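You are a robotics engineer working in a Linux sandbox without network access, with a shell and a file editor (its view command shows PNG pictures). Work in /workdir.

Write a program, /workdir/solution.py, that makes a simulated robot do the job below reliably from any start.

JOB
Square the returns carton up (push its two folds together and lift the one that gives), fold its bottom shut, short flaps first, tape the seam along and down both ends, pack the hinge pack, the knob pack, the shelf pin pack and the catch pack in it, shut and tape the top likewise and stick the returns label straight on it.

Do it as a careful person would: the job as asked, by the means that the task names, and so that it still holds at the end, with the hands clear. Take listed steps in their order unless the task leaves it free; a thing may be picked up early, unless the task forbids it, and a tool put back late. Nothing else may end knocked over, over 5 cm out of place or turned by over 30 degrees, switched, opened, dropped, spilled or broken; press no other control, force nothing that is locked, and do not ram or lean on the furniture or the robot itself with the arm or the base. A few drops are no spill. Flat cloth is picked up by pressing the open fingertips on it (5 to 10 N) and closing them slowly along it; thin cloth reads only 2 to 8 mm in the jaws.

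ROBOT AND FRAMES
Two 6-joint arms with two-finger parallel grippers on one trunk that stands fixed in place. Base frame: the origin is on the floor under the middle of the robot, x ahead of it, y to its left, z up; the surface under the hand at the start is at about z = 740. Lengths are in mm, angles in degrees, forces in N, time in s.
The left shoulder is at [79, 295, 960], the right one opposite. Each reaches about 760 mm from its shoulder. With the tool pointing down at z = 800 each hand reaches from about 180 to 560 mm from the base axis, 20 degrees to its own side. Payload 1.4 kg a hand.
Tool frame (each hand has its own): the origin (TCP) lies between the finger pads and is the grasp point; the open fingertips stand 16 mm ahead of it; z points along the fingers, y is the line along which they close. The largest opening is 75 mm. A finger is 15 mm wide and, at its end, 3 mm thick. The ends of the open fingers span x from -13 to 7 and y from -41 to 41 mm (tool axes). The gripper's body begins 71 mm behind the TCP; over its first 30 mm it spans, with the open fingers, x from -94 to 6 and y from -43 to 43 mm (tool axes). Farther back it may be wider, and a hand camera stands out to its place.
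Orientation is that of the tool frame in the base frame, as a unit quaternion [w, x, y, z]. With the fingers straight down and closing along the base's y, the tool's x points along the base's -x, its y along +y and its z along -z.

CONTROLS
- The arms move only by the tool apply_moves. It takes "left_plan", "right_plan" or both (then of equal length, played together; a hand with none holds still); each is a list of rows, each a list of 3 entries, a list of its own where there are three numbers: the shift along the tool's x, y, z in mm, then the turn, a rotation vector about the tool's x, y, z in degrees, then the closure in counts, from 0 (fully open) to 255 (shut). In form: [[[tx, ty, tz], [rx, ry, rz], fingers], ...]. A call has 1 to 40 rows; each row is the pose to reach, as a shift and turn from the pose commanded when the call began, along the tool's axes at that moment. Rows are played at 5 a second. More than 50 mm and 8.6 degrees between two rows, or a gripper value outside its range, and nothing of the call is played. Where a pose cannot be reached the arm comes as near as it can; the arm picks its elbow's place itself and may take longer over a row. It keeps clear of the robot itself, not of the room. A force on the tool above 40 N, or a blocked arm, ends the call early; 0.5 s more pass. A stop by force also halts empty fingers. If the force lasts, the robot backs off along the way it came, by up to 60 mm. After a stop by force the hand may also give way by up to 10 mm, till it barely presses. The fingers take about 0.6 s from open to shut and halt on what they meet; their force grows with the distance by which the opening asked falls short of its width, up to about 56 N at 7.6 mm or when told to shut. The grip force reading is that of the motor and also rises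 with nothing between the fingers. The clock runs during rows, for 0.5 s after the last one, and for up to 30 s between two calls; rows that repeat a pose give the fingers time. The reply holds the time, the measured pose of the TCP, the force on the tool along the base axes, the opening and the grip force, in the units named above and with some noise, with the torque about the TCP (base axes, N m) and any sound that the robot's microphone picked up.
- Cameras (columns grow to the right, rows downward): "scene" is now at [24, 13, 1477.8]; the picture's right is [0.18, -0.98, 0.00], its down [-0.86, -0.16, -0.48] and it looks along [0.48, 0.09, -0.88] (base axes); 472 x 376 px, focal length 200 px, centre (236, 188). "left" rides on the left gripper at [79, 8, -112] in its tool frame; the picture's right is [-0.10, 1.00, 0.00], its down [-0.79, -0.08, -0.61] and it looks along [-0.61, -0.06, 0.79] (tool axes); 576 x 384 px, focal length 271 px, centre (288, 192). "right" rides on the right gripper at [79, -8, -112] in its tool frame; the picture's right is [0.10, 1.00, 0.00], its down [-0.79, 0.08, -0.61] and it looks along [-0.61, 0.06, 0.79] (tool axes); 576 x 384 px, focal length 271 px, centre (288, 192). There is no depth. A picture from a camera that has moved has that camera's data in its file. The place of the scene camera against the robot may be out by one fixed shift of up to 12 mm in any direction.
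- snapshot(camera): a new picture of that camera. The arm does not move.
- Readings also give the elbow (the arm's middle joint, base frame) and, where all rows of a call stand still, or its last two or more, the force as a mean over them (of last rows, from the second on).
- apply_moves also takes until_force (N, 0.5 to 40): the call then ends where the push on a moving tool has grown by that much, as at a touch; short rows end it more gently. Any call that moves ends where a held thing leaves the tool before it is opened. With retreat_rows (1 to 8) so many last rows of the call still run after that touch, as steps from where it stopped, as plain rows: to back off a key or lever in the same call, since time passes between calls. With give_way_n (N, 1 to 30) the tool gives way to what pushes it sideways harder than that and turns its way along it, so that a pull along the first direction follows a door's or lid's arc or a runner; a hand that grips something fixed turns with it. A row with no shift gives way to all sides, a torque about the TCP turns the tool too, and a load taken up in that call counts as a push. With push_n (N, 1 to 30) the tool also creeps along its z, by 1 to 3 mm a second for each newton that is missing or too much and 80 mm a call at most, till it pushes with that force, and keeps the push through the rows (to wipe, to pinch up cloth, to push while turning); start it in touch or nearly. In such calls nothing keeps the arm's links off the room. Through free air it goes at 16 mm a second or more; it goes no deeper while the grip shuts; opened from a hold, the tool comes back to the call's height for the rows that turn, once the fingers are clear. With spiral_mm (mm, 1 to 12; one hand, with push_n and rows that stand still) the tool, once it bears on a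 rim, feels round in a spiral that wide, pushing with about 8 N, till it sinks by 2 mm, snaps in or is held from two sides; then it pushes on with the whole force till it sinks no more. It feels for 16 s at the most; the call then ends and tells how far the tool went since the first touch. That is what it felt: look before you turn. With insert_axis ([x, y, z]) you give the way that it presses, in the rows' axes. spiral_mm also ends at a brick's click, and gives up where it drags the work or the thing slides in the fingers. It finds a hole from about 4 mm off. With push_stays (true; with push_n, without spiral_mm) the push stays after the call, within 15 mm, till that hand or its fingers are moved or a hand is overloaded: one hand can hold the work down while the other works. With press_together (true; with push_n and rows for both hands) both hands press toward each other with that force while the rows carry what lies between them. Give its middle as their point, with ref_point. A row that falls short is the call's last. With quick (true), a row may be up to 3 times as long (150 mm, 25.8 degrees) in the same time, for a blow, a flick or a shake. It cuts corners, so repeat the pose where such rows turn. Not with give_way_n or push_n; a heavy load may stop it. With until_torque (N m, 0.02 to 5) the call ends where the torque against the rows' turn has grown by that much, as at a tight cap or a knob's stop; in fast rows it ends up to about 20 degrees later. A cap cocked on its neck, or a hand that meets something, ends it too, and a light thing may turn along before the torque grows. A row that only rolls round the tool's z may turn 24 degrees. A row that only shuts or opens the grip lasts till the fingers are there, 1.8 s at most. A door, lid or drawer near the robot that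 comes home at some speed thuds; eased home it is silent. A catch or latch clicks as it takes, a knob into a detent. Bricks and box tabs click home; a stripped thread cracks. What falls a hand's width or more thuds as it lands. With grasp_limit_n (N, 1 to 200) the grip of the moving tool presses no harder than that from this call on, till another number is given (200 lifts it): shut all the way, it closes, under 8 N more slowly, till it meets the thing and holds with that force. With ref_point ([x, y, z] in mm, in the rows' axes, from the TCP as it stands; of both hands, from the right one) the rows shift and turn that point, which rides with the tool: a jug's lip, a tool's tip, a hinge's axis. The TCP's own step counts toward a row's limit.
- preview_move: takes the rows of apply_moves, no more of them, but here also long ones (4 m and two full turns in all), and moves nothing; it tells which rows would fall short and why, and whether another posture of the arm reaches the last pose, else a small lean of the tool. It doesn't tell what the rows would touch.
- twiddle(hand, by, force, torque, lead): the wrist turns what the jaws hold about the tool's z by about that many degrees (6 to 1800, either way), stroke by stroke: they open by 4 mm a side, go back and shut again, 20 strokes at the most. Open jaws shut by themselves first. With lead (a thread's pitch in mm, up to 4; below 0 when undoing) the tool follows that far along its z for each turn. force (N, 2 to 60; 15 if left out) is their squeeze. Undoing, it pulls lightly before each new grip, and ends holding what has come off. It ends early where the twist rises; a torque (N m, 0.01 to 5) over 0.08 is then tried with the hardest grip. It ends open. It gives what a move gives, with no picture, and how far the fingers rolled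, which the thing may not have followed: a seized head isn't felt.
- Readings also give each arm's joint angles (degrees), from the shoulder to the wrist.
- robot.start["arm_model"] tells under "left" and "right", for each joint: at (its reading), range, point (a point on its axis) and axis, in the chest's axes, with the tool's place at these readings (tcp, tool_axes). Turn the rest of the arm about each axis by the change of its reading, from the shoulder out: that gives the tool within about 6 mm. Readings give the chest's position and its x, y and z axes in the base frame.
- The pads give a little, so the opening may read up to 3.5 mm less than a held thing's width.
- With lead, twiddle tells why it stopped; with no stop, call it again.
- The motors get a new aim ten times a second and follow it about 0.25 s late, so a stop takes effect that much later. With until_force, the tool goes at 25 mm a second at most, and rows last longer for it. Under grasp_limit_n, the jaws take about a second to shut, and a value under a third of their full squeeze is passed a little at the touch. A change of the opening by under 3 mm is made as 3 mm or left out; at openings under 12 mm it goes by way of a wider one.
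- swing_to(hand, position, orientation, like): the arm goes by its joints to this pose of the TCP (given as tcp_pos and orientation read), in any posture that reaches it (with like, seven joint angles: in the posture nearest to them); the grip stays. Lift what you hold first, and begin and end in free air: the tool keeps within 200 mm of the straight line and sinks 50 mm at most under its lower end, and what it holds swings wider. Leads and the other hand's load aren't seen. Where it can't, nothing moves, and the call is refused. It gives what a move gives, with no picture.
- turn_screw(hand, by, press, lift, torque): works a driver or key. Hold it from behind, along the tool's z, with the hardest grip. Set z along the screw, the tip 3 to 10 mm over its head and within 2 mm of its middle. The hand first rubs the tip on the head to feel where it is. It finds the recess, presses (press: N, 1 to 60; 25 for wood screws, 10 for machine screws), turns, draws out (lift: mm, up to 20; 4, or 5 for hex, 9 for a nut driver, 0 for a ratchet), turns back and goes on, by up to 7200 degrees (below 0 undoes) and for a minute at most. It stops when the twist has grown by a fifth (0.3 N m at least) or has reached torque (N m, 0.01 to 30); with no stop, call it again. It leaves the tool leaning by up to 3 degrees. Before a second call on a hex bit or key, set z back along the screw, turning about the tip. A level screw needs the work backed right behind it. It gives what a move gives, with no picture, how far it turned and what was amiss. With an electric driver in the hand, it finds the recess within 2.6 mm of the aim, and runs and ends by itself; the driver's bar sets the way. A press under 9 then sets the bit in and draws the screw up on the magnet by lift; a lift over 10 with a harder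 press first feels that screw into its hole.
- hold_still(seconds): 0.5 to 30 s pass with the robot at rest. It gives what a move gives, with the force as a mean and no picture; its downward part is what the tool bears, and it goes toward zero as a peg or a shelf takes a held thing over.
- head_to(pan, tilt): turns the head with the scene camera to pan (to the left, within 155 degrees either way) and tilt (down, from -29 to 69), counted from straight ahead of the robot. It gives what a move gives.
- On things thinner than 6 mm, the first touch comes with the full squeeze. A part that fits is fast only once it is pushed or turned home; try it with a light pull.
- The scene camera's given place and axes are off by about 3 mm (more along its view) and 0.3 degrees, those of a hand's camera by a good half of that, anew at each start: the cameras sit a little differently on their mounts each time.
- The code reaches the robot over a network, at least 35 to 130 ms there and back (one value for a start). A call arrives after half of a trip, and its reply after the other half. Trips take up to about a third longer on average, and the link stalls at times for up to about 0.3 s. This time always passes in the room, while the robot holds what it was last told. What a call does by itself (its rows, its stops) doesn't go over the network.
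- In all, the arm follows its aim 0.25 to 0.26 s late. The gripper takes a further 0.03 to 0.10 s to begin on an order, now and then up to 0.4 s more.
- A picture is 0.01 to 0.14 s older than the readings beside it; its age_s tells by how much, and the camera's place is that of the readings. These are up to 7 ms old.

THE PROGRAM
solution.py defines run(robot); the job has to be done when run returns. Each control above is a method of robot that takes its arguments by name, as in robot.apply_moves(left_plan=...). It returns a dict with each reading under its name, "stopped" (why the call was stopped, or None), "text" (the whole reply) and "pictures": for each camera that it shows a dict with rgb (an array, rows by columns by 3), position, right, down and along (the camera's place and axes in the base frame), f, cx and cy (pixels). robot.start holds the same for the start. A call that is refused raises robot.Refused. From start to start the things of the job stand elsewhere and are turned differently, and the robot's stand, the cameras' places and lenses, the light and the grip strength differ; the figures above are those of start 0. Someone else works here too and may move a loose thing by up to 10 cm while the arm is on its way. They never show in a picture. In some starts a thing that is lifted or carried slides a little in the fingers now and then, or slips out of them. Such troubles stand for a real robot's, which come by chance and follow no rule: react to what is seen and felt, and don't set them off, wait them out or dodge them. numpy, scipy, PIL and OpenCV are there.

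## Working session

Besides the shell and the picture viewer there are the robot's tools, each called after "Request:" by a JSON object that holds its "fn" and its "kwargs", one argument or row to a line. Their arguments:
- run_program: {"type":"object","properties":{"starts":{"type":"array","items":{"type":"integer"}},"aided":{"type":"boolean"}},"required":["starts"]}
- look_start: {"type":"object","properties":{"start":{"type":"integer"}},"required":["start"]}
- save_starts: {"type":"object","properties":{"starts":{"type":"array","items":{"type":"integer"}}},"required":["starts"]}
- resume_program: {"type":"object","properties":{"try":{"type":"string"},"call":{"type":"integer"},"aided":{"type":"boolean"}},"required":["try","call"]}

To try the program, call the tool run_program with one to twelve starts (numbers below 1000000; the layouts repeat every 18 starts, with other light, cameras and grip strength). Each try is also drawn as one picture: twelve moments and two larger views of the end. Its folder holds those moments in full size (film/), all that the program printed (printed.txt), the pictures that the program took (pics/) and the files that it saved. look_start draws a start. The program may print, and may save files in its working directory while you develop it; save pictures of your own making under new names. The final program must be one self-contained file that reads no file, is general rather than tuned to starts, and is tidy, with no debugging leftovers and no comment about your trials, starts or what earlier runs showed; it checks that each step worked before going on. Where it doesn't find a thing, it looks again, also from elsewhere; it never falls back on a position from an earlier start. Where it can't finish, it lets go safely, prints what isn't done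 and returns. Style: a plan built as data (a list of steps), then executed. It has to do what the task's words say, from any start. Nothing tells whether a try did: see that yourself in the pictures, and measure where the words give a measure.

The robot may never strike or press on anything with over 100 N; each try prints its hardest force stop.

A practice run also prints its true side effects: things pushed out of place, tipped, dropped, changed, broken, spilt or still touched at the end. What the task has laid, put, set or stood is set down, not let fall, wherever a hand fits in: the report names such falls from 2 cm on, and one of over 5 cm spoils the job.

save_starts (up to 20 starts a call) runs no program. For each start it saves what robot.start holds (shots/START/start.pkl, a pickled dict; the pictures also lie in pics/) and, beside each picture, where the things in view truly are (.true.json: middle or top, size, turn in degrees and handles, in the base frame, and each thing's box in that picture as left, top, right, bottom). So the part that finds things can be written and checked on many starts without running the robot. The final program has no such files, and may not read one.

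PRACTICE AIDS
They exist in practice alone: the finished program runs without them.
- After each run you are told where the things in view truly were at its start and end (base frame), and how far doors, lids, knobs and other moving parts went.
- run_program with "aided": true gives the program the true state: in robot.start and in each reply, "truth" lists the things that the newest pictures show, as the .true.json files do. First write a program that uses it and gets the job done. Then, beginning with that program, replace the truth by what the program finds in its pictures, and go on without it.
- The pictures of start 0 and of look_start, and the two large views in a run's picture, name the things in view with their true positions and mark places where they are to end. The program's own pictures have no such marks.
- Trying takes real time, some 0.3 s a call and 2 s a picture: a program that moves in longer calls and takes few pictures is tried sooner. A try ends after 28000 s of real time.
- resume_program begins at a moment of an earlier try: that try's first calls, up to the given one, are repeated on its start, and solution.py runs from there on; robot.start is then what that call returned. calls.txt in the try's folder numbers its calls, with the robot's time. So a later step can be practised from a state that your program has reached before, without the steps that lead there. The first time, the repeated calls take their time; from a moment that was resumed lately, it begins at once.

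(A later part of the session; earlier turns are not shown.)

```bash
cd /workdir; sed -n 1,400p src/i_steps.py
```

```text
from h_look import *


# ---------------------------------------------------------------- the steps of the job

def leaning(toward, deg, side):
    """The tool points down, its tip leaning toward a direction; the fingers close along side."""
    return axes(-Z * cosd(deg) + unit(toward) * sind(deg), side)


RAMP, RAMP_POINT = unit((1, 0, 1)), vec(-31, 0, -6)
TIP_CORNERS = np.array([(x, y, 16.0) for x in (-8, 7) for y in (-3, 3)])


def touching(spot, normal, R):
    """Tool poses that put the shut fingertips on a spot of a face."""
    depth = -(((TIP_CORNERS - TIP) @ np.swapaxes(R, -1, -2)) @ normal).min(axis=-1)
    return placed(TIP, spot + depth[..., None] * normal, R)


def slant(R, normal):
    """The angle between the fingers and the way into a face."""
    return np.degrees(np.arccos(np.clip(-R[..., 2] @ normal, -1, 1)))


FINGER_EDGES = np.vstack([line((a, y * 3, 16), (b, y * 14, -20), 13) for a, b in ((-8, -45), (7, 9)) for y in (1, -1)])


def press(flap, angle, reach=58.0):
    """Poses, their costs and the force with which shut fingers push on a flap's face, or hook over its edge."""
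    points = (FINGER_EDGES - TIP) @ np.swapaxes(flap.R.T @ ATTITUDES, -1, -2)
    over = points[..., 0] < Carton.FLAP - reach
    depth = -np.where(over, points[..., 2], 0).min(axis=1)
    good = (depth < 28) & (slant(ATTITUDES, flap.R[:, 2]) < 115)
    R, depth = ATTITUDES[good], depth[good]
    poses = placed(TIP, flap @ (vec(reach, 0, 2) + depth[:, None] * Z), R)
    force = -flap.R[:, 2] * np.interp(angle, (0, 40), (100, 320)) / reach
    return poses, slant(R, flap.R[:, 2]) ** 2 / 400, force


def wedge(flap, angle):
    """The same for the slanted backs of the fingers bearing down on its edge, which pins the carton to the table."""
    inward = flap.R[:, 0] * sind(angle) - flap.R[:, 2] * cosd(angle)
    ramp, best = ATTITUDES @ RAMP, min(22, 72 - angle)
    slope = atan2d(ramp[:, 2], ramp @ inward)
    good = (np.abs(slope - best) < 10) & (ramp @ inward > 0.6)
    R, ramp, slope = ATTITUDES[good], ramp[good], slope[good, None]
    normal = Z * cosd(slope) - inward * sind(slope)
    edge = flap @ (X * Carton.FLAP) + Z * Carton.FLAP * (1 - cosd(min(angle, 0)))
    lift = 9 * np.abs((R[..., 1] * normal).sum(-1, keepdims=True)) + 1
    cost = (slope[:, 0] - best) ** 2 / 20 + 20 * (ramp @ flap.R[:, 1]) ** 2 + 20 * R[:, 2, 1] ** 2
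    return placed(RAMP_POINT, edge + normal * lift, R), cost, inward * 1.6 - Z * 3.5


def rest_angle(folded):
    """Where a flap springs back to."""
    return 0.65 * (folded - 15)


def hover(pose):
    """The shift to where the tool waits over a pose, clear of the trunk."""
    return Z * 60 + X * np.maximum(0, 240 - pose.p[..., :1])


def grasp(poses, cost, blocks, thing):
    """The stage of taking or leaving a thing from above."""
    wide_trunk, up = Block(TRUNK[0].pose, 2 * TRUNK[0].half + 26), hover(poses[:])
    return Stage(poses, cost, blocks + [wide_trunk], thing.width + 16, shifts=[Z * 28, Z * 14 + up / 2, up], leeway=5)


HEEL = vec(7, 3, 16)


def fold_stop(off=0, up=0, force=0, down=0):
    """The left fingers as a stop for the flat carton's fold that stays down, in the frame of the table under it."""
    pose = placed(HEEL, (-195 - off, -27, up), rot(X, 27) @ leaning(X, 35, -X))
    return Way(pose, 0, X * force - Z * down, HEEL * (1, -1, 1))


def fold_lift(angle, off=0, up=0, force=0, down=0):
    """The right fingers as they push the other fold and lift it through the angle."""
    edge, spot = vec(-1, 7.5, 16), vec(30 + off + 160 * cosd(angle), -25, 3.5 + up + 160 * sind(angle))
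    push = -force * vec(cosd(0.42 * angle), 0, sind(0.42 * angle)) - Z * down
    return Way(placed(edge, spot, leaning(-X, np.interp(angle, (20, 88), (35, 15)), -X)), 9, push, edge)


def gun_grip(facing, lean):
    """The tool's pose on the gun's handle, with the camera toward the roll or away from it."""
    return Pose(vec(-68, -18.5, -2) + np.multiply.outer(facing, 16 * X), rot(Y, -lean) @ rot(Z, 180 * facing) @ DOWN)


WORK_GRIP = gun_grip(1, 5)
TAIL = 24


def at_roller(s, z, tilt):
    """The gun's pose on the carton that has the roller at s along the seam and at height z, the handle tilted ahead."""
    return placed(Gun.ROLLER, (s, 0, z), rot(Y, -tilt) @ np.column_stack([-Z, X, -Y]))


# Where each pack goes (along and across the seam), the end it is held by, the tool's lean on it, and its tilt.
SLOTS = {"hinge pack": (56, 40, -1, 12, 24), "knob pack": (-34, 43, 1, -7, 24),
         "shelf pin pack": (57, -23, -1, 13, 0), "catch pack": (-28, -23, 1, -4, -2)}


WORK_SPACE = box((420, -200, 800), (300, 500, 300))
FLAT = box((0, 0, 12), (384, 268, 0)).balls(20)


class Job(Eyes):
    def __init__(self, robot):
        super().__init__(robot)
        self.homes = {}

    def crowding(self, balls, *without):
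        """The cost of each set of balls for coming close to the things on the table."""
        return strain(90, clearance(balls, self.blocks(self.table, *without)) - 4)

    def overhang(self, points):
        """The cost of each point for lying near the table's edge."""
        top = self.table.looks()[0]
        return strain(90, (top.half - np.abs(top.pose.inv() @ points))[..., :2].min(axis=-1))

    def both_to(self, poses, gap=0):
        if clearance(self.left.outline(poses[self.left], gap), [], self.right.outline()) < 30:
            self.aside(self.right)
        self.travel(self.left, poses[self.left], gap, rest=0)
        self.travel(self.right, poses[self.right], gap)

    # ------------------------------------------------------------ picking and placing

    def pick(self, hand, thing, pose):
        """Takes the thing up with the tool in the pose. Returns how far it has slipped."""
        gap = min(75, thing.width + 28)
        poses = pose + np.outer((0, 0.5, 1), hover(pose))
        if Stage(poses, 0, self.blocks(thing, self.table), gap).clearance(hand, hand.arm.inverse(poses[:])[0]).min() < 12:
            gap = thing.width + 16
        self.travel(hand, pose + hover(pose), gap)
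        pose, = self.confirm(thing, pose)
        self.go(hand, pose + hover(pose), pose + Z * 28, pose, step=11, rest=2)
        self.go(hand, Way(gap=0), rest=3, grasp_limit_n=thing.squeeze)
        if abs(hand.gap + 2 - thing.width) > 6:
            raise Failure(f"the {hand.name} hand has missed the {thing.name}")
        thing.rest = thing.pose
        self.homes.setdefault(thing.name, thing.pose)
        hand.hold(thing, thing.pose.inv() @ pose)
        self.go(hand, pose + Z * 20, pose + hover(pose), step=11, rest=2)
        return self.check_grip(hand)

    def release(self, hand, path):
        """Lowers the held thing along the path of tool poses, lets go of it, and goes back."""
        thing = hand.thing
        self.go(hand, *path[:-1], path[-1] + Z * 8, step=10, rest=1)
        hand.let_go()
        thing.pose = path[-1] @ hand.grip.inv()
        self.go(hand, path[-1], step=3, rest=2)
        self.go(hand, Way(gap=thing.width + 8 + 20 * (thing is self.gun)), rest=3, grasp_limit_n=200)
        self.go(hand, *path[-2::-1], step=14, rest=1)

    def put(self, hand, place):
        self.travel(hand, place @ hand.grip + hover(place @ hand.grip))
        self.check_grip(hand)
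        pose = place @ hand.grip
        self.release(hand, [pose + hover(pose), pose + Z * 28, pose])

    # ------------------------------------------------------------ the tape gun

    def move_gun(self, places, cost):
        """Lays the gun at the best of the places."""
        gun, best = self.gun, np.argsort(cost)[:60]
        index, facing, lean = grid(best, (0, 1), (0, 10, 20))
        index, grips = index.astype(int), gun_grip(facing, np.where(facing, 5, 25) + lean)
        stages = [grasp(poses @ grips, (cost[index] + lean / 5) / 2, self.blocks(gun), gun) for poses in (gun.pose, places[index])]
        hand, (start, end) = self.plan_grip(stages, "move the tape gun", [self.right])
        place = end @ start.inv() @ gun.pose
        self.pick(hand, gun, start)
        self.put(hand, place)
        self.look(gun)
        if max(gun.pose.distance(place)) > 15:
            raise Failure("the tape gun does not lie where it should")

    def park_gun(self):
        """Lays the gun clear of the work, and turned so that it can be taken up for taping."""
        gun = self.gun
        x, y, yaw = grid(range(280, 600, 10), range(-720, -440, 10), range(-130, 71, 10))
        places = level(x, y, gun.pose.p[2], yaw)
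        cost = self.overhang(places @ gun.balance + Z) + self.overhang(places @ gun.balance - 20 * X)
        cost += ((x - 350) ** 2 + (y + 640) ** 2) / 3000
        cost += np.maximum(0, 130 - WORK_SPACE.gaps(carried(places, gun.at(Pose()).balls(60))).min(axis=1)) ** 2 / 400
        cost = rate(self.right, [Stage(places @ WORK_GRIP, cost, self.blocks(gun), 50, shifts=[Z * 60],
                                       load=gun.at(WORK_GRIP.inv() + Z * -10).balls(60))])
        self.move_gun(places, cost)

    def return_gun(self):
        """Lays the gun back where it was, or as near as the carton lets it."""
        gun, home = self.gun, self.homes[self.gun.name]
        x, y, turn = grid(range(-24, 25, 8), range(-24, 25, 8), range(-15, 16, 5))
        places = level(home.p[0] + x, home.p[1] + y, home.p[2], home.yaw + turn)
        balls = carried(places, gun.at(Pose()).balls() + (0, 0, 0, 6))
        if self.crowding(balls, gun).min() > 15:
            self.push_away()
        self.move_gun(places, self.crowding(balls, gun) + (x ** 2 + y ** 2) / 100 + turn ** 2 / 50)

    def push_away(self):
        """Slides the finished carton to the left."""
        x, y, yaw = grid(range(360, 451, 10), range(-160, -79, 10), (-94, -90, -86))
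        places = level(x, y, self.carton.pose.p[2], yaw)
        cost = self.crowding(carried(places, box((0, 0, 0), (330, 180, 100)).balls(30)), self.carton)
        self.turn(places[(cost + (x - 410) ** 2 / 300 + (y + 100) ** 2 / 100).argmin()], air=0)

    # ------------------------------------------------------------ squaring

    def flat_place(self):
        """The frame of the table under the flat carton."""
        return level(*self.carton.sheared(88).pose.p[:2], TABLE, self.carton.pose.yaw)

    def squaring_place(self, *without, bother=8):
        """The best place to square the flat carton and to stand it up from, and its cost. Moving it costs bother."""
        now, blocks = self.flat_place(), self.blocks(self.carton, *without)
        x, y, yaw = np.column_stack([(*now.p[:2], now.yaw), grid(range(370, 461, 10), range(-270, -139, 10), range(-102, -85, 4))])
        places = level(x, y, TABLE, yaw)
        cost = (x - 415) ** 2 / 200 + (y + 200) ** 2 / 600 + (yaw + 92) ** 2 / 30 + bother * (np.arange(len(x)) > 0)
        cost += np.maximum(0, 395 - x + 2 * (yaw + 90)) ** 2 / 6
        cost += self.crowding(carried(places, FLAT), self.carton, *without) + self.overhang(places @ (-70 * Y))
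        for hand, ways in ((self.right, [fold_lift(2, 10, 10), fold_lift(2, 10, 40), fold_lift(86), fold_lift(136, 12)]),
                           (self.left, [fold_stop(14, 10), fold_stop(-12, 10), fold_stop(48, 160)])):
            cost = rate(hand, [Stage(places @ way.pose, cost / len(ways), blocks, way.gap, leeway=3) for way in ways])
        return places[cost.argmin()], cost.min()

    def make_room(self):
        """Moves packs to the left as long as they hinder the squaring."""
        packs = list(self.packs.values())
        ideal, least = self.squaring_place(*packs)
        while packs and self.squaring_place()[1] > least + 25:
            packs.sort(key=lambda pack: -norm(pack.pose.p - ideal @ (-150 * X)))
            x, y, yaw = grid(range(280, 541, 20), range(140, 381, 20), range(-90, 90, 30))
            places = level(x, y, packs[-1].pose.p[2], yaw)
            self.carry(packs.pop(), places, (x - 380) ** 2 / 2000 + (y - 220) ** 2 / 2000)

    def slide_way(self, goal):
        """The flat carton's next place on its way to the goal, clear of the other things."""
        now = self.flat_place()
        x, y, yaw = np.column_stack([(*goal.p[:2], goal.yaw), grid(range(340, 481, 20), range(-320, -99, 20), now.yaw + np.arange(-45, 46, 15))])
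        vias, cost = level(x, y, TABLE, yaw), np.zeros(len(x))
        wanted = min(12, clearance(carried(now, FLAT), self.blocks(self.table, self.carton)) - 1)
        for end in (now, goal):
            shift, turn = end.p - vias.p, wrap(end.yaw - yaw)
            cost += np.hypot(norm(shift), 2 * turn) + 10 * (norm(shift) > 1)
            for part in np.linspace(0, 1, 7)[:-1]:
                balls = carried(Pose(vias.p + part * shift, rot(Z, yaw + part * turn)), FLAT)
                cost += 30 * np.maximum(0, wanted - clearance(balls, self.blocks(self.table, self.carton)))
        cost[1:] += 1e4 * (np.hypot(norm(vias.p - now.p), 2 * wrap(yaw - now.yaw)) < 30)[1:]
        via = vias[cost.argmin()]
        return now.toward(via, min(1, 45 / (now.distance(via)[1] + 1e-6)))

    def slide(self, press=11.0):
        """Slides the flat carton under both hands' fingertips to where there is room to square it."""
        self.look(self.carton)
        for count in range(8):
            now, (goal, cost) = self.flat_place(), self.squaring_place(bother=8 + 5 * count)
            if cost >= 1e3:
                raise Failure("there is no room to square the carton up")
            if max(now.distance(goal)) < 1 or self.carton.lean < 75:
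                return
            end = self.slide_way(goal)
            frames = [now.toward(end, part) for part in np.linspace(0, 1, 4)]
            across = frames[1].R.T @ Y
            spot = across / np.abs(across / (150, 100, 1)).max()
            R, paths = ATTITUDES[slant(ATTITUDES, Z) < 40], {}
            for hand in self.hands:
                stages = [Stage(touching(frame @ (12 * Z - hand.arm.side * spot), Z, R), slant(R, Z) ** 2 / 300,
                                self.blocks(self.carton), shifts=[Z * 40]) for frame in frames]
                paths[hand] = self.plan(hand, stages, "slide the carton", smooth=4)
            self.both_to({hand: path[0] + Z * 40 for hand, path in paths.items()})
            self.confirm(self.carton)
            self.move({hand: [path[0] + Z * 10, Way(path[0], push=-press * Z, at=TIP)] for hand, path in paths.items()},
                      step=8, rest=2)
            self.move({hand: [Way(pose, push=press * (0.35 * unit(pose @ TIP - path[0] @ TIP) - Z), at=TIP) for pose in path[1:]]
                       for hand, path in paths.items()}, step=8, rest=2)
            for _ in range(2):
                lags = {hand: (hand.aim.pose @ TIP - hand.pose() @ TIP) * (1, 1, 0) for hand in paths}
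                self.move({hand: [Way(push=hand.aim.push + lag * min(0.4, 4 / (norm(lag) + 1e-6)), at=TIP)]
                           for hand, lag in lags.items()}, step=4, rest=1)
            self.move({hand: [Way(path[-1]), path[-1] + Z * 50] for hand, path in paths.items()}, step=12, rest=1)
            self.carton.pose = end @ now.inv() @ self.carton.pose
            self.look(self.carton)
            if max(self.flat_place().distance(end)) > 20:
                press = min(press + 4, 23)
        raise Failure("the flat carton does not slide")

    def square(self, shift=12):
        """Pushes the two folds together, lifts the one that gives, and bends it beyond square so that it stays."""
        left, right, carton = self.left, self.right, self.carton

        def play(stops, lifts, **options):
            self.move({hand: [way.within(frame) for way in ways]
                       for hand, frame, ways in ((left, place + floor, stops), (right, place, lifts)) if ways}, **options)

        if carton.lean < 25:
            return
        place, floor, start = self.flat_place(), 0, 2 if carton.lean > 83 else 90 - carton.lean
        self.travel(left, place @ fold_stop(12, 45).pose, 0, rest=0)
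        self.travel(right, place @ fold_lift(start, 10, 40).pose, 9)
        place, = self.confirm(carton, place)
        carton.guesses = [carton.sheared(lean) for lean in (88, 75, 60, 45, 30, 10)]
        play([fold_stop(9, 20)], [fold_lift(start, 10, 20)], rest=1)
        play([fold_stop(9, 5), fold_stop(9, 5, 0, 12)], [fold_lift(start, 10, 5), fold_lift(start, 10, -4)], step=5, rest=2)
        gap, side, height = place.inv() @ (left.pose() @ HEEL) - fold_stop().pose @ HEEL
        place, floor = place @ Pose(X * gap), place.R @ vec(0, side, height)
        self.watch(f"floor {gap:.1f} {side:.1f} {height:.1f}")
        play([fold_stop(0, 0, 0, 6), fold_stop(0, 0, 6, 5)], [fold_lift(start, -4, -3), fold_lift(start, 0, -3, 9)], step=4, rest=2)
        for angle, force in ((8, 14), (8, 22), (14, 18), (25, 13), (40, 9), (55, 6), (70, 5), (86, 4)):
            if angle > start + 5:
                play([fold_stop(0, 0, 0.8 * force, 3)], [fold_lift(angle, 0, 0, force)], step=6, rest=1)
                self.watch(angle)
        play([fold_stop(-shift, 1.5, 3)] * 3,
             [fold_lift(86, shift, 0, 4), fold_lift(95, shift, -1, 3, 1), fold_lift(105, shift, -2, 2, 4)], step=10, rest=1)
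        play([fold_stop(25 - shift, 5), fold_stop(60 - shift, 160), fold_stop(120 - shift, 200)], None)
        play(None, [fold_lift(angle, shift, -2, 0, 5) for angle in np.linspace(105, 136, 6)], step=8, rest=10)
        self.watch(136)
        play(None, [fold_lift(angle, shift, -1) for angle in np.linspace(136, 100, 7)]
             + [fold_lift(90, shift, 4), fold_lift(80, shift, 8), fold_lift(70, shift, 15), fold_lift(70, shift + 15, 60)],
             step=10, rest=1)
        carton.pose, carton.lean = place @ Pose((shift - 78, 0, 84), rot(X, 90)), 0
        self.look(carton)
        if carton.lean > 25:
            raise Failure("the carton has not stayed square")

    # ------------------------------------------------------------ turning and moving the carton

    def work_place(self, height, bother=15):
        """Where the standing carton can be folded and taped. Moving it there costs bother."""
        now = self.carton.pose
        x, y, yaw = np.column_stack([(*now.p[:2], now.yaw), grid(range(390, 451, 10), range(-190, -99, 10), range(-94, -69, 4))])
        places = level(x, y, TABLE + height, yaw)
        cost = (x - 430) ** 2 / 100 + (y + 122) ** 2 / 300 + (yaw + 85) ** 2 / 20
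        cost[0] += -bother if now.R[2, 2] > 0.9 and y[0] > -200 else 1e3
        cost += self.crowding(carried(places, box((0, 15, 40 - height / 2), (260, 220, 80 + height)).balls(30)), self.carton)
        stations = (165, 0, 3), (126, 65, 3), (-10, 64, 30), (-80, 63, 84), (-140, 36, 85), (-126, -6, 68), (-175, 15, 40)
        stages = [Stage(places @ at_roller(*station) @ WORK_GRIP, cost / 6, self.blocks(self.carton, self.table), 20,
                        load=self.gun.at(WORK_GRIP.inv()).balls(40), leeway=8) for station in stations]
        return places[rate(self.right, stages).argmin()]

    def stand_up(self, goal=None):
        """Takes the lying carton by the flap on top of its near end and stands it at the goal with that end up."""
        carton, key, goal = self.carton, (1, Carton.LONG, 1), goal or self.work_place(134)
        if carton.pose.R[2, 2] > 0.9:
            return
        hinge, yaw = carton.pose.inv() @ carton.flap(*key).p, carton.pose.yaw
        start, foot = carton.pose @ hinge, goal @ (0, -82, TABLE - goal.p[2])
        first, along, slew, side = grid((0, 10, 20, 30), range(-60, 61, 20), range(-80, 81, 10), (1, -1))
        path = [(placed(hinge, point, rot(Z, yaw) @ rot(X, 90 - angle)), bend) for point, angle, bend in (
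            (start + Z * 8, 2, -first), (start + Z * 50, 17, -0.7 * first), (vec(*start[:2], TABLE + 250), 45, -0.4 * first - 3))]
        path += [(goal.turned(goal.R[:, 0], tilt, foot) + Z * up, bend)
                 for tilt, up, bend in ((14, 24, -15), (13, 2, -15), (7, 0, -11), (0, 0, -6))]
        grips = placed(TIP, (Carton.FLAP - 24) * X + along[:, None] * Y, rot(Z, slew) @ axes(-X, side[:, None] * Z))
        stages = [Stage(twin.flap(*key, bend) @ grips, 0, self.blocks(carton) + twin.blocks(key), leeway=8)
                  for pose, bend in path for twin in [carton.at(pose)]]
        beside = stages[0].poses + Z * (start[2] - stages[0].poses.p[:, 2:])
        stages = [Stage(beside + carton.pose.R[:, 2] * 34, 0, self.blocks(), 54, leeway=3),
                  Stage(beside, first ** 2 / 60 + along ** 2 / 300 + slew ** 2 / 600, self.blocks(), 54, leeway=8), *stages,
                  Stage(stages[-1].poses + Z * 60, 0, self.blocks(carton) + carton.at(goal).blocks(), 40)]
        self.aside()
        hand, poses = self.plan_grip(stages, "stand the carton up")
        self.travel(hand, poses[0], 54)
        poses[1:4] = self.confirm(carton, *poses[1:4])
        carton.guesses = [carton.at(carton.pose), carton.at(goal)]
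        self.go(hand, poses[1], step=12, rest=2)
        self.go(hand, Way(gap=24), Way(poses[2], 0), step=6, rest=4)
        self.watch("pinched")
        hand.weight, hand.weight_at = 1.9, np.zeros(3)
        self.go(hand, *poses[3:6], step=14, turn=5, rest=3)
        self.watch("up")
        hand.let_go()
        for pose in poses[6:9]:
            self.go(hand, pose, step=6, turn=4, rest=2)
            self.watch("down")
        self.go(hand, Way(gap=40), rest=4)
        self.go(hand, poses[9], step=15, rest=1)
        carton.pose = goal
        carton.fold(Carton.SHORT, 0), carton.fold(Carton.LONG, 0)
        self.look(carton)
        if carton.pose.R[2, 2] < 0.9:
            raise Failure("the carton has not stood up")

    def plan_turn(self, goal, air, squeeze=12.0):
        """The carton's poses on its way to the goal, and the paths of the fingertips that hold it by its end walls.

        The left hand's two spread fingertips turn it; the right hand's shut ones are the pivot."""
        left, right, carton = self.left, self.right, self.carton
        start, axis, gap = carton.pose, vec(0, 0, -4), 50
        corners = start.inv() @ carton.balls(1000)[:, :3]
        frames = [start.toward(goal, part, axis) for part in np.linspace(0, 1, 9)]
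        frames = [start, *[frame + Z * (TABLE + air - (frame @ corners)[:, 2].min()) for frame in frames], goal]
        if max(self.crowding(carton.at(frame).balls(), carton) for frame in frames[3:]) >= 1e3:
            raise Failure("there is no room to turn the carton")
        scenes = [self.blocks(carton) + carton.at(frame).blocks() for frame in frames]

        def stages(sign, R, cost, gap, rigid):
            for k, (frame, blocks) in enumerate(zip(frames, scenes)):
```

```bash
cd /workdir; sed -n 401,830p src/i_steps.py
```

```text
                out, turned = sign * frame.R[:, 0], (frame.R if rigid else rot(Z, frame.yaw)) @ R
                yield Stage(touching(frame @ (axis + X * sign * 114), out, turned), cost, blocks, gap,
                            shifts=[out * 25] * (k in (0, len(frames) - 1)))

        lean = np.arange(-45, 46, 5)
        drives = [list(stages(-1, rot(X, roll) @ axes(X, Y) @ rot(Y, lean), lean ** 2 / 100 + 10 * sind(roll) ** 2, gap, True))
                  for roll in range(0, 360, 15)]
        drive = self.plan(left, min(drives, key=lambda option: choose(left, option)[1]), "turn the carton", smooth=3)
        R = rot(Z, -start.yaw) @ ATTITUDES
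        R = R[slant(R, X) < 55]
        pivot = self.plan(right, list(stages(1, R, slant(R, X) ** 2 / 100, 0, False)), "turn the carton", smooth=12)
        return frames, {hand: [Way(pose, gap, -sign * squeeze * frame.R[:, 0], TIP) for pose, frame in zip(poses, frames)]
                        for hand, poses, gap, sign in ((left, drive, gap, -1), (right, pivot, 0, 1))}

    def turn(self, goal, air=20):
        """Takes the carton to the goal between the hands, and lets go at once if it does not come along."""
        carton, (frames, paths) = self.carton, self.plan_turn(goal, air)

        def loose(index, *offs):
            return {hand: [Way(path[index].pose - unit(path[index].push) * off, at=TIP) for off in offs]
                    for hand, path in paths.items()}

        for hand, ways in loose(0, 25).items():
            self.travel(hand, ways[0].pose, paths[hand][0].gap, rest=1)
        change, = self.confirm(carton, Pose())
        paths = {hand: [way.within(change) for way in path] for hand, path in paths.items()}
        carton.guesses = [carton.at(carton.pose), carton.at(goal), carton.at(goal + X * 100)]
        self.move(loose(0, 10), rest=2)
        self.move({hand: loose(0, 0)[hand] + path[:1] for hand, path in paths.items()}, step=6, rest=2)
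        for k in range(1, len(frames)):
            self.move({hand: path[k:k + 1] for hand, path in paths.items()}, step=10, turn=5, rest=1)
            if not self.follows(carton.at(change @ frames[k])):
                break
        self.move(loose(k, 0, 25), step=12, rest=1)
        carton.pose = change @ goal
        if k < len(frames) - 1:
            self.aside()
        self.look(carton)
        if carton.pose.distance(goal)[1] > 60:
            raise Failure("the carton has not turned")

    def turn_over(self):
        """Lays the carton on its side, and stands it up again on its taped bottom."""
        carton = self.carton
        if carton.taped and carton.pose.R[2, 2] > 0.5:
            self.turn(level(410, -180, TABLE + 84, -86) @ Pose(R=rot(X, -90)))
        if carton.taped:
            carton.flip()
        self.stand_up(level(385, -230, TABLE + 55, -88))

    def shift(self, height):
        """Moves the carton to where it can be shut: by its short flaps, as long as these stand up."""
        carton, folded = self.carton, self.carton.folded(Carton.SHORT) > 15
        goal = self.work_place(height, 30 if folded else 15)
        if max(carton.pose.distance(goal)) < 6 or carton.taped:
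            return
        if folded:
            return self.turn(goal, air=10)
        frames = [carton.pose, carton.pose + Z * 14, carton.pose.toward(goal, 0.5) + Z * 14, goal + Z * 14, goal]
        bend, slew, face = grid((0, -12, -24), range(-80, 81, 10), (1, -1))
        grips = placed(TIP, (Carton.FLAP - 26) * X, rot(Z, slew) @ axes(-X, face[:, None] * Z))
        paths = {}
        for hand in self.hands:
            key = 1, Carton.SHORT, hand.arm.side
            stages = [Stage(twin.flap(*key, bend) @ grips, bend ** 2 / 200 + slew ** 2 / 2000,
                            self.blocks(carton) + twin.blocks(key), 40 * loose, shifts=[Z * 45] * loose)
                      for twin, loose in zip(map(carton.at, frames), (1, 0, 0, 0, 1))]
            paths[hand] = self.plan_grip(stages, "move the carton", [hand])[1]
        self.both_to({hand: path[0] + Z * 45 for hand, path in paths.items()}, 50)
        for path, pose in zip(paths.values(), self.confirm(carton, *[path[0] for path in paths.values()])):
            path[0] = pose
        self.move({hand: path[:1] for hand, path in paths.items()}, step=10, rest=2)
        self.move({hand: [Way(gap=0)] for hand in paths}, rest=4)
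        self.watch("pinched")
        self.move({hand: [Way(pose, push=4 * Z) for pose in path[1:4]] for hand, path in paths.items()}, step=8, rest=2)
        self.watch("lifted")
        self.move({hand: path[4:] for hand, path in paths.items()}, step=5, rest=2)
        self.move({hand: [Way(gap=30)] for hand in paths}, rest=3)
        self.move({hand: [path[4] + Z * 45] for hand, path in paths.items()}, step=12, rest=1)
        carton.pose = goal
        self.look(carton)
        if max(carton.pose.distance(goal)) > 20:
            raise Failure("the carton has not come along")

    # ------------------------------------------------------------ packing

    def pack_grips(self, pack, pose):
        """The right hand's two poses on a pack that lies so, which suit its place in the carton."""
        length, _, height = pack.size
        end, lean = SLOTS[pack.name][2:4]
        return pose @ Pose(R=rot(Z, (0, 180))) @ Pose((end * (length / 2 - 14), 0, height / 2 - 3),
                                                      rot(Z, 180) @ DOWN @ rot(Y, lean))

    def takes(self, pack, places):
        """The cost for the right hand of taking the pack from each of the places, in each of its two grips."""
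        grips = self.pack_grips(pack, places[:, None])
        stage = grasp(Pose(grips.p.reshape(-1, 3), grips[:].R.reshape(-1, 3, 3)), 0, self.blocks(pack), pack)
        return stage.poses, rate(self.right, [stage])

    def carry(self, pack, places, cost):
        """Sets the pack down at the best of the places."""
        cost = cost + self.crowding(carried(places, pack.at(Pose()).balls() + (0, 0, 0, 22)), pack) + self.overhang(places.p - 30 * X)
        index, turn, end, along, lean, skew = grid(np.argsort(cost)[:30], (0, 180), (0, 180), (-12, 0, 12),
                                                   range(-30, 46, 15), (-9, 0, 9))
        index = index.astype(int)
        grips = Pose(along[:, None] * X + Z * (pack.size[2] / 2 - 3), rot(Z, end) @ rot(X, skew) @ DOWN @ rot(Y, -lean))
        places, cost = places[index] @ Pose(R=rot(Z, turn)), cost[index] + lean ** 2 / 400 + along ** 2 / 100 + skew ** 2 / 4
        stages = [grasp(pack.pose @ grips, cost, self.blocks(pack), pack), grasp(places @ grips, 0, self.blocks(pack), pack)]
        hand, (start, end) = self.plan_grip(stages, f"move the {pack.name}")
        place = end @ start.inv() @ pack.pose
        self.aside(self.other(hand))
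        self.pick(hand, pack, start)
        self.put(hand, place)
        self.look(pack)

    def bring(self, pack):
        """Has the pack set down where the right hand can take it."""
        x, y, yaw = grid(range(300, 461, 20), range(-80, 81, 20), range(-90, 90, 15))
        places = level(x, y, pack.pose.p[2], yaw)
        self.carry(pack, places, 4 * self.takes(pack, places)[1].reshape(-1, 2).min(axis=1) + (x - 380) ** 2 / 3000)

    def stow(self, name):
        hand, pack, carton = self.right, self.packs[name], self.carton
        if pack not in self.things:
            return
        if self.takes(pack, pack.pose[None])[1].min() > 25:
            self.bring(pack)
        self.aside(self.left)
        poses, cost = self.takes(pack, pack.pose[None])
        if max(self.pick(hand, pack, poses[cost.argmin()])) > 10:
            raise Failure(f"the {name} has slipped")
        upright = Pose((-8, 0, 175), rot(Z, 180) @ DOWN @ rot(Y, 8))
        self.travel(hand, carton.pose @ upright)
        self.check_grip(hand)
        self.confirm(carton)
        x, y, _, _, tilt = SLOTS[name]
        _, width, height = pack.size
        low = height / 2 * cosd(tilt) + width / 2 * abs(sind(tilt))
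        end = self.pack_grips(pack, Pose((x, y, low - 47), rot(X, tilt)))[0]
        slope = Z - Y * 0.7 * sind(tilt)
        path = [upright, upright.toward(end + slope * 100, 0.55), end + slope * 60, end + Z * 20, end]
        self.release(hand, [carton.pose @ pose for pose in path])
        pack.pose = carton.pose @ Pose((x, y + 0.25 * tilt, height / 2 - 47))
        if not self.glance(pack) and not self.sees_inside(pack):
            self.seek(pack)
            raise Failure(f"the {name} is not in the carton")
        self.things.remove(pack)

    # ------------------------------------------------------------ folding flaps

    def flap_path(self, hand, kind, side, angles, back, contact, beside=None):
        """Waypoints for the shut fingers as they fold a flap of the upper end through the angles."""
        carton, stages, forces = self.carton, [], []
        beyond = Block(carton.pose @ Pose((-hand.arm.side * (205, 250)[kind], 0, 300)), (400, 900, 400))
        for k, angle in enumerate(angles):
            twin = carton.at(carton.pose)
            twin.fold(kind, max(angle, carton.angles[1, kind, side]))
            poses, cost, force = contact(twin.flap(1, kind, side, angle), angle)
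            others = beside and self.other(hand).outline(beside[k].pose, 0)
            stages.append(Stage(poses, cost, self.blocks(carton) + twin.blocks() + [beyond] * (not beside), 0, others,
                                shifts=[Z * 35] * (angle == back)))
            forces.append(force * (k > 1))
        return [Way(pose, 0, force, TIP) for pose, force in zip(self.plan(hand, stages, "fold the flaps"), forces)]

    def stroke(self, kind, angles, back, contact, rest, least):
        """Both hands push a pair of flaps through the angles, come back to one of them, and lift off."""
        if self.carton.folded(kind) >= least:
            return
        side = (-1, 1)[kind]
        first = self.flap_path(self.left, kind, side, angles, back, contact)
        paths = {self.left: first, self.right: self.flap_path(self.right, kind, -side, angles, back, contact, first)}
        self.both_to({hand: path[0].pose for hand, path in paths.items()})
        change, = self.confirm(self.carton, Pose())
        paths = {hand: [way.within(change) for way in path] for hand, path in paths.items()}
        for k in range(1, len(angles)):
            self.move({hand: path[k:k + 1] for hand, path in paths.items()}, step=10, rest=1)
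            self.watch(angles[k])
        k = angles.index(back)
        self.move({hand: [Way(way.pose, at=TIP) for way in path[:k - 1:-1]] + [path[k].pose + Z * 35]
                   for hand, path in paths.items()}, step=10, rest=1)
        self.carton.fold(kind, rest)
        self.look_at_flaps()
        if self.carton.folded(kind) < least:
            raise Failure("a flap has not stayed folded")

    def tip_short(self):
        self.stroke(Carton.SHORT, (-20, 0, 22, 44, 66), 22, wedge, 30, 16)

    def fold_short(self, over):
        self.stroke(Carton.SHORT, (12, 33, 55, 80, 100, 118, over), 80, press, rest_angle(over), 60)

    def straddle(self, hand, kind, spots, twin, others=None):
        """The pose in which the open fingertips hold a pair of flaps down, best at the first of the spots."""
        carton = self.carton
        index, lean, slew, flip = grid(range(len(spots)), range(-70, 71, 5), (-10, -5, 0, 5, 10), (1, -1))
        R = rot(Z, slew + 90 * kind - 90) @ rot(Y, lean) @ axes(-Z, flip[:, None] * Y)
        top = np.column_stack([np.array(spots)[index.astype(int)], np.full(len(index), (51, 55)[kind])])
        poses = carton.pose @ touching(top, Z, R)
        blocks = self.blocks(carton) + twin.blocks(*[(1, k, side) for k in {0, kind} for side in (1, -1)])
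        stage = Stage(poses, index + slew ** 2 / 20 + lean ** 2 / 400, blocks, 75, others, shifts=[Z * (45, 70)[kind]])
        return self.plan(hand, [stage], "hold the flaps down")[0]

    def plan_swing(self, side, angles, hands=None, others=None):
        """A hand and its poses that pinch a long flap and turn it through the angles and back to its rest."""
        carton, key = self.carton, (1, Carton.LONG, side)
        out, along, slew, face = grid((48, 58), (-84, -60, -30, 0, 30, 60, 84), range(-110, 111, 10), (1, -1))
        grips = placed(TIP, out[:, None] * X + along[:, None] * Y, rot(Z, slew) @ axes(-X, face[:, None] * Z))
        blocks = self.blocks(carton) + carton.blocks(key)
        stages = []
        for k, angle in enumerate([*angles, rest_angle(angles[-1])]):
            poses, loose = carton.flap(*key, angle) @ grips, k in (0, len(angles))
            open_end = np.minimum((Carton.FLAP - out) / np.maximum(cosd(slew), 0.01),
                                  (108 - along * np.sign(slew)) / np.maximum(np.abs(sind(slew)), 0.01))
            stages.append(Stage(poses, (open_end - 24) ** 2 / 200, blocks, (4, 36)[loose], others if k < 3 else None,
                                shifts=[-50 * poses.R[..., 2]] * loose))
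        return self.plan_grip(stages, "fold a long flap", hands)

    def fold_long(self, side):
        """Pinches a long flap and folds it in. For the first, the other hand holds the short flaps down."""
        carton, holder, key = self.carton, self.right, (1, Carton.LONG, side)
        angles = (carton.angles[key], 22, 45, 60, 74)
        if angles[0] >= 20:
            return
        if side == 1:
            twin = carton.at(carton.pose)
            twin.angles[key] = 45
            hold = self.straddle(holder, Carton.SHORT, [(0, y) for y in (-10, 0, -20, 10, -30, 20)], twin)
            hand, poses = self.plan_swing(side, angles, [self.left], holder.outline(hold, 75))
            self.aside(hand)
            self.travel(holder, hold + Z * 45, 75)
            hold, *poses = self.confirm(carton, hold, *poses)
            self.go(holder, hold - Z * 10, step=10, rest=2)
            self.watch("held")
        else:
            hand, poses = self.plan_swing(side, angles)
            self.aside(self.other(hand))
        self.travel(hand, poses[0] @ Pose(-50 * Z), 40)
        if side != 1:
            poses = self.confirm(carton, *poses)
        self.go(hand, poses[0], step=12, rest=2)
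        self.go(hand, Way(gap=0), rest=4)
        self.watch("pinched")
        self.go(hand, *poses[1:3], step=8, turn=5, rest=2)
        self.watch(45)
        if side == 1:
            self.go(holder, hold + Z * 35, step=15)
            self.aside(holder)
        self.go(hand, *poses[3:5], step=8, turn=5, rest=2)
        self.watch(74)
        self.go(hand, poses[3], poses[5], step=10, rest=1)
        self.go(hand, Way(gap=36), rest=3)
        self.go(hand, poses[5] @ Pose(-50 * Z), step=15, rest=1)
        carton.angles[key] = rest_angle(angles[-1])
        carton.fold(Carton.SHORT, 85)
        self.look_at_flaps()
        if carton.angles[key] < 20:
            raise Failure("a long flap has not stayed folded")

    def crease_long(self):
        self.stroke(Carton.LONG, (8, 32, 52, 72, 91), 52, press, 47, 40)

    # ------------------------------------------------------------ taping

    def gun_at(self, *station):
        return self.carton.pose @ at_roller(*station[:3]) @ self.right.grip

    def roll(self, *stations):
        """Runs the roller through stations (s, z, tilt, push along the seam, push up), and sees that it gets to each."""
        hand, bias = self.right, np.zeros(3)
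        at = hand.grip.inv() @ Gun.ROLLER
        for s, z, tilt, along, up in stations:
            pose, push = self.gun_at(s, z, tilt), self.carton.pose.R @ vec(along, 0, up)
            free = np.eye(3) - np.outer(push, push) / (push @ push + 1e-9)
            for limit in (40, 22, 16):
                self.go(hand, Way(pose + free @ bias, 0, push, at), step=9, turn=4, rest=1)
                lag = free @ (pose @ at - hand.pose() @ at)
                self.watch("roll")
                if norm(lag) > limit:
                    raise Failure("the tape gun is stuck")
                bias = free @ bias + 0.7 * lag * min(1, 15 / (norm(lag) + 1e-9))
                if norm(lag) < 8:
                    break

    def swept(self, *stations):
        return np.vstack([self.right.outline(self.gun_at(*station)) for station in stations])

    def pin(self, hand, spots, others):
        """The pose in which the shut fingers bear down on one of the spots on the shut carton."""
        R = ATTITUDES[slant(ATTITUDES, Z) < 52]
        index, spot = grid(range(len(R)), range(len(spots))).astype(int)
        top = np.column_stack([spots, np.full(len(spots), 55)])
        stage = Stage(self.carton.pose @ touching(top[spot], Z, R[index]), slant(R[index], Z) ** 2 / 600,
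                      self.blocks(), 0, others, shifts=[Z * 25])
        return self.plan(hand, [stage], "hold the carton", keep=600)[0]

    def tape(self):
        """Rolls one strip up the right end, along the seam and down the left end, while the left hand holds the carton."""
        left, right, carton, gun = self.left, self.right, self.carton, self.gun
        if carton.taped:
            return
        self.aside(left)
        if max(self.pick(right, gun, gun.pose @ WORK_GRIP)) > 8:
            raise Failure("the tape gun has slipped")
        twin = carton.at(carton.pose)
        twin.fold(Carton.LONG, 90)
        hold = self.straddle(left, Carton.LONG, [(x, 0) for x in (-70, -60, -80, -50)], twin, self.swept((30, 67, 3)))
        self.travel(left, hold + Z * 70, 75)
        hold, = self.confirm(carton, hold)
        self.go(left, hold + Z * 40, Way(hold + Z * 15, push=-8 * Z, at=TIP), Way(hold, push=-18 * Z, at=TIP),
                step=8, rest=2)
        carton.fold(Carton.LONG, 90)
        self.travel(right, self.gun_at(165, TAIL, 3))
        self.glance(carton)
        self.check_grip(right)
        self.roll((140, TAIL, 3, 0, 0), (126, TAIL, 3, -7, 0), (126, 42, 3, -7, 0), (128, 70, 3, -1, 0), (100, 70, 3, 0, 0),
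                  (92, 66, 3, 0, -8), (40, 66, 3, 0, -9))
        self.go(left, Way(hold), hold + Z * 50, step=12)
        self.aside(left)
        self.roll((-10, 64, 30, 0, -9), (-50, 63, 60, 0, -8), (-80, 63, 84, 0, -8), (-104, 63, 85, 0, -8),
                  (-110, 66, 85, 0, -1), (-140, 66, 85, 0, 0), (-140, 36, 85, 0, 0))
        last = (-126, 36, 85, 7, 0), (-126, 15, 77, 7, 0), (-126, -6, 68, 7, 0)
        pin = self.pin(left, grid((-85, -55, -20, 30), (-64, 0, 64)).T, self.swept((-140, 36, 85), *last))
        self.travel(left, pin + Z * 25, 0)
        self.go(left, pin, Way(pin, push=-16 * Z, at=TIP), step=8, rest=1)
        self.roll(*last)
        self.go(right, self.gun_at(-130, -4, 68), step=9, rest=1)
        self.go(left, Way(pin), pin + Z * 25, step=12)
        self.aside(left)
        self.go(right, *[self.gun_at(*station) for station in ((-140, -4, 55), (-175, 15, 40), (-175, 100, 30))],
                step=15, turn=6, rest=1)
        self.put(right, gun.rest)
        self.inspect_tape()

    def inspect_tape(self):
        carton = self.carton
        carton.fold(Carton.SHORT, 90), carton.fold(Carton.LONG, 90)
        self.aside()
        with contextlib.suppress(Moved):
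            self.look(carton)
        carton.fold(Carton.SHORT, 90), carton.fold(Carton.LONG, 90)
        bare = self.bare_of_tape()
        if bare:
            raise Failure("there is no tape on the " + " and the ".join(bare))
        carton.taped = True

    # ------------------------------------------------------------ the label

    def label_place(self):
        """Where the label belongs: on the near half of the top."""
        return self.carton.pose @ Pose((0, -39, 55), rot(Z, -90)) @ Pose(-Label.mark)

    def label_holds(self, grip):
        """The left hand's poses as it lays the label, far end first, and backs off."""
        stations = ((40, 25, 0, 30), (40, 25, 0, 8), (40, 25, 0, 0), (25, 27, 0, 0), (12, 30, 0, 0), (4, 30, 0, 0),
                    (4, 30, 26, 4), (4, 30, 60, 45))
        return [self.label_place() @ Pose((0, 100 - 100 * cosd(chord) - back, 100 * sind(chord) + up), rot(X, -tilt)) @ grip
                for chord, tilt, back, up in stations]

    def label_at(self, pose):
        """Whether the scene camera sees the label lying so."""
        label = Label("label", pose)
        found, shown = likeness(self.picture("scene"), label.looks()[0].balls(8)[:, :3], label.colour)
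        return found.sum() > 0.4 * shown.sum() > 0

    def take_label(self):
        hand, offered = self.left, Feeder.LABEL.pose @ Pose(-Label.mark)
        if hand.thing or self.label_at(self.label_place()):
            return
        if not self.label_at(self.feeder.pose @ offered):
            self.look(self.feeder)
        tilt, slew, face = grid((15, 20, 25, 30), range(-60, 61, 10), (1, -1))
        grips, back = placed(TIP, (0, 0, 0), rot(Z, slew) @ axes(Y, face[:, None] * Z)), -self.feeder.pose.R[:, 1]
        start = self.feeder.pose @ offered @ Pose(R=rot(X, -tilt)) @ grips
        stages = [Stage(start, tilt / 10 + slew ** 2 / 200, self.blocks(self.feeder), 30, shifts=[back * 40, Z * 80])]
        stages += [Stage(poses, 0, self.blocks(self.carton)) for poses in self.label_holds(grips)]
        _, (start, laying, *_) = self.plan_grip(stages, "take the label", [hand])
        self.travel(hand, start + back * 40, 30)
        start, = self.confirm(self.feeder, start)
        self.go(hand, start, step=8, rest=2)
        grip, now = self.label_holds(Pose())[0].inv() @ laying, hand.pose()
        miss = self.feeder.pose.R.T @ (now @ TIP - start @ TIP) * (1, 1, 0)
        grip = grip.turned(Z, rotvec(now.R @ start.R.T)[2], grip @ TIP) + miss
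        self.go(hand, Way(gap=0), rest=4)
        self.go(hand, start + Z * 10 + back * 5, start + Z * 35 + back * 20, start + Z * 80 + back * 30, step=7, rest=1)
        hand.hold(Label("label", Pose()), grip)
        self.travel(hand, self.label_holds(grip)[0], without=[self.carton])
        if self.label_at(self.feeder.pose @ offered):
            hand.let_go()
            raise Failure("the label has stayed on the feeder")

    def stick_label(self):
        """Lays the label down, holds it with the right fingertips while the left ones slip out, and presses it on."""
        left, right, carton = self.left, self.right, self.carton
        if not left.thing:
            return
        holds, miss = self.label_holds(left.grip), np.zeros(3)
        self.travel(left, holds[0], without=[carton])
        holds = self.confirm(carton, *holds)
        for pose in holds[1:2] + holds[1:6]:
            self.go(left, pose - miss, step=5, rest=2)
            self.watch(f"miss {left.pose().p - pose.p}")
            miss += 0.7 * (left.pose() @ TIP - pose @ TIP) * (1, 1, 0)
        left.let_go()
        pin = self.pin(right, [(12, -39)], left.outline())
        self.travel(right, pin + Z * 25, 0)
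        self.go(right, pin, Way(pin, push=-14 * Z, at=TIP), step=8, rest=1)
        self.go(left, Way(gap=12), rest=3)
        self.go(left, holds[6] - miss, step=4, rest=2)
        self.go(left, holds[7], step=10)
        self.aside(left)
        self.go(right, Way(pin), pin + Z * 14, step=10)
        for along in (26, -12, -50):
            spot = pin + carton.pose.R[:, 0] * along
            self.go(right, spot + Z * 14, spot, Way(spot, push=-12 * Z, at=TIP), step=8, rest=2)
            self.go(right, Way(spot), spot + Z * 14, step=10)
        self.go(right, spot + Z * 40)

    def inspect_label(self):
        self.aside()
        self.look(self.carton)
        label = Label("label", self.label_place())
        label.turn = 30
        found, share = hunt(label, [self.picture("scene")], [], label.pose @ label.mark, 40)
        place = self.label_place().inv() @ found.pose
        self.watch(f"label {share:.2f} {place @ label.mark - label.mark} {place.yaw:.1f}")
        if share < label.sure or abs(place.yaw) > 10:
            raise Failure("the label is not seen to lie straight on the carton")

    def watch(self, tag):
        pass
```

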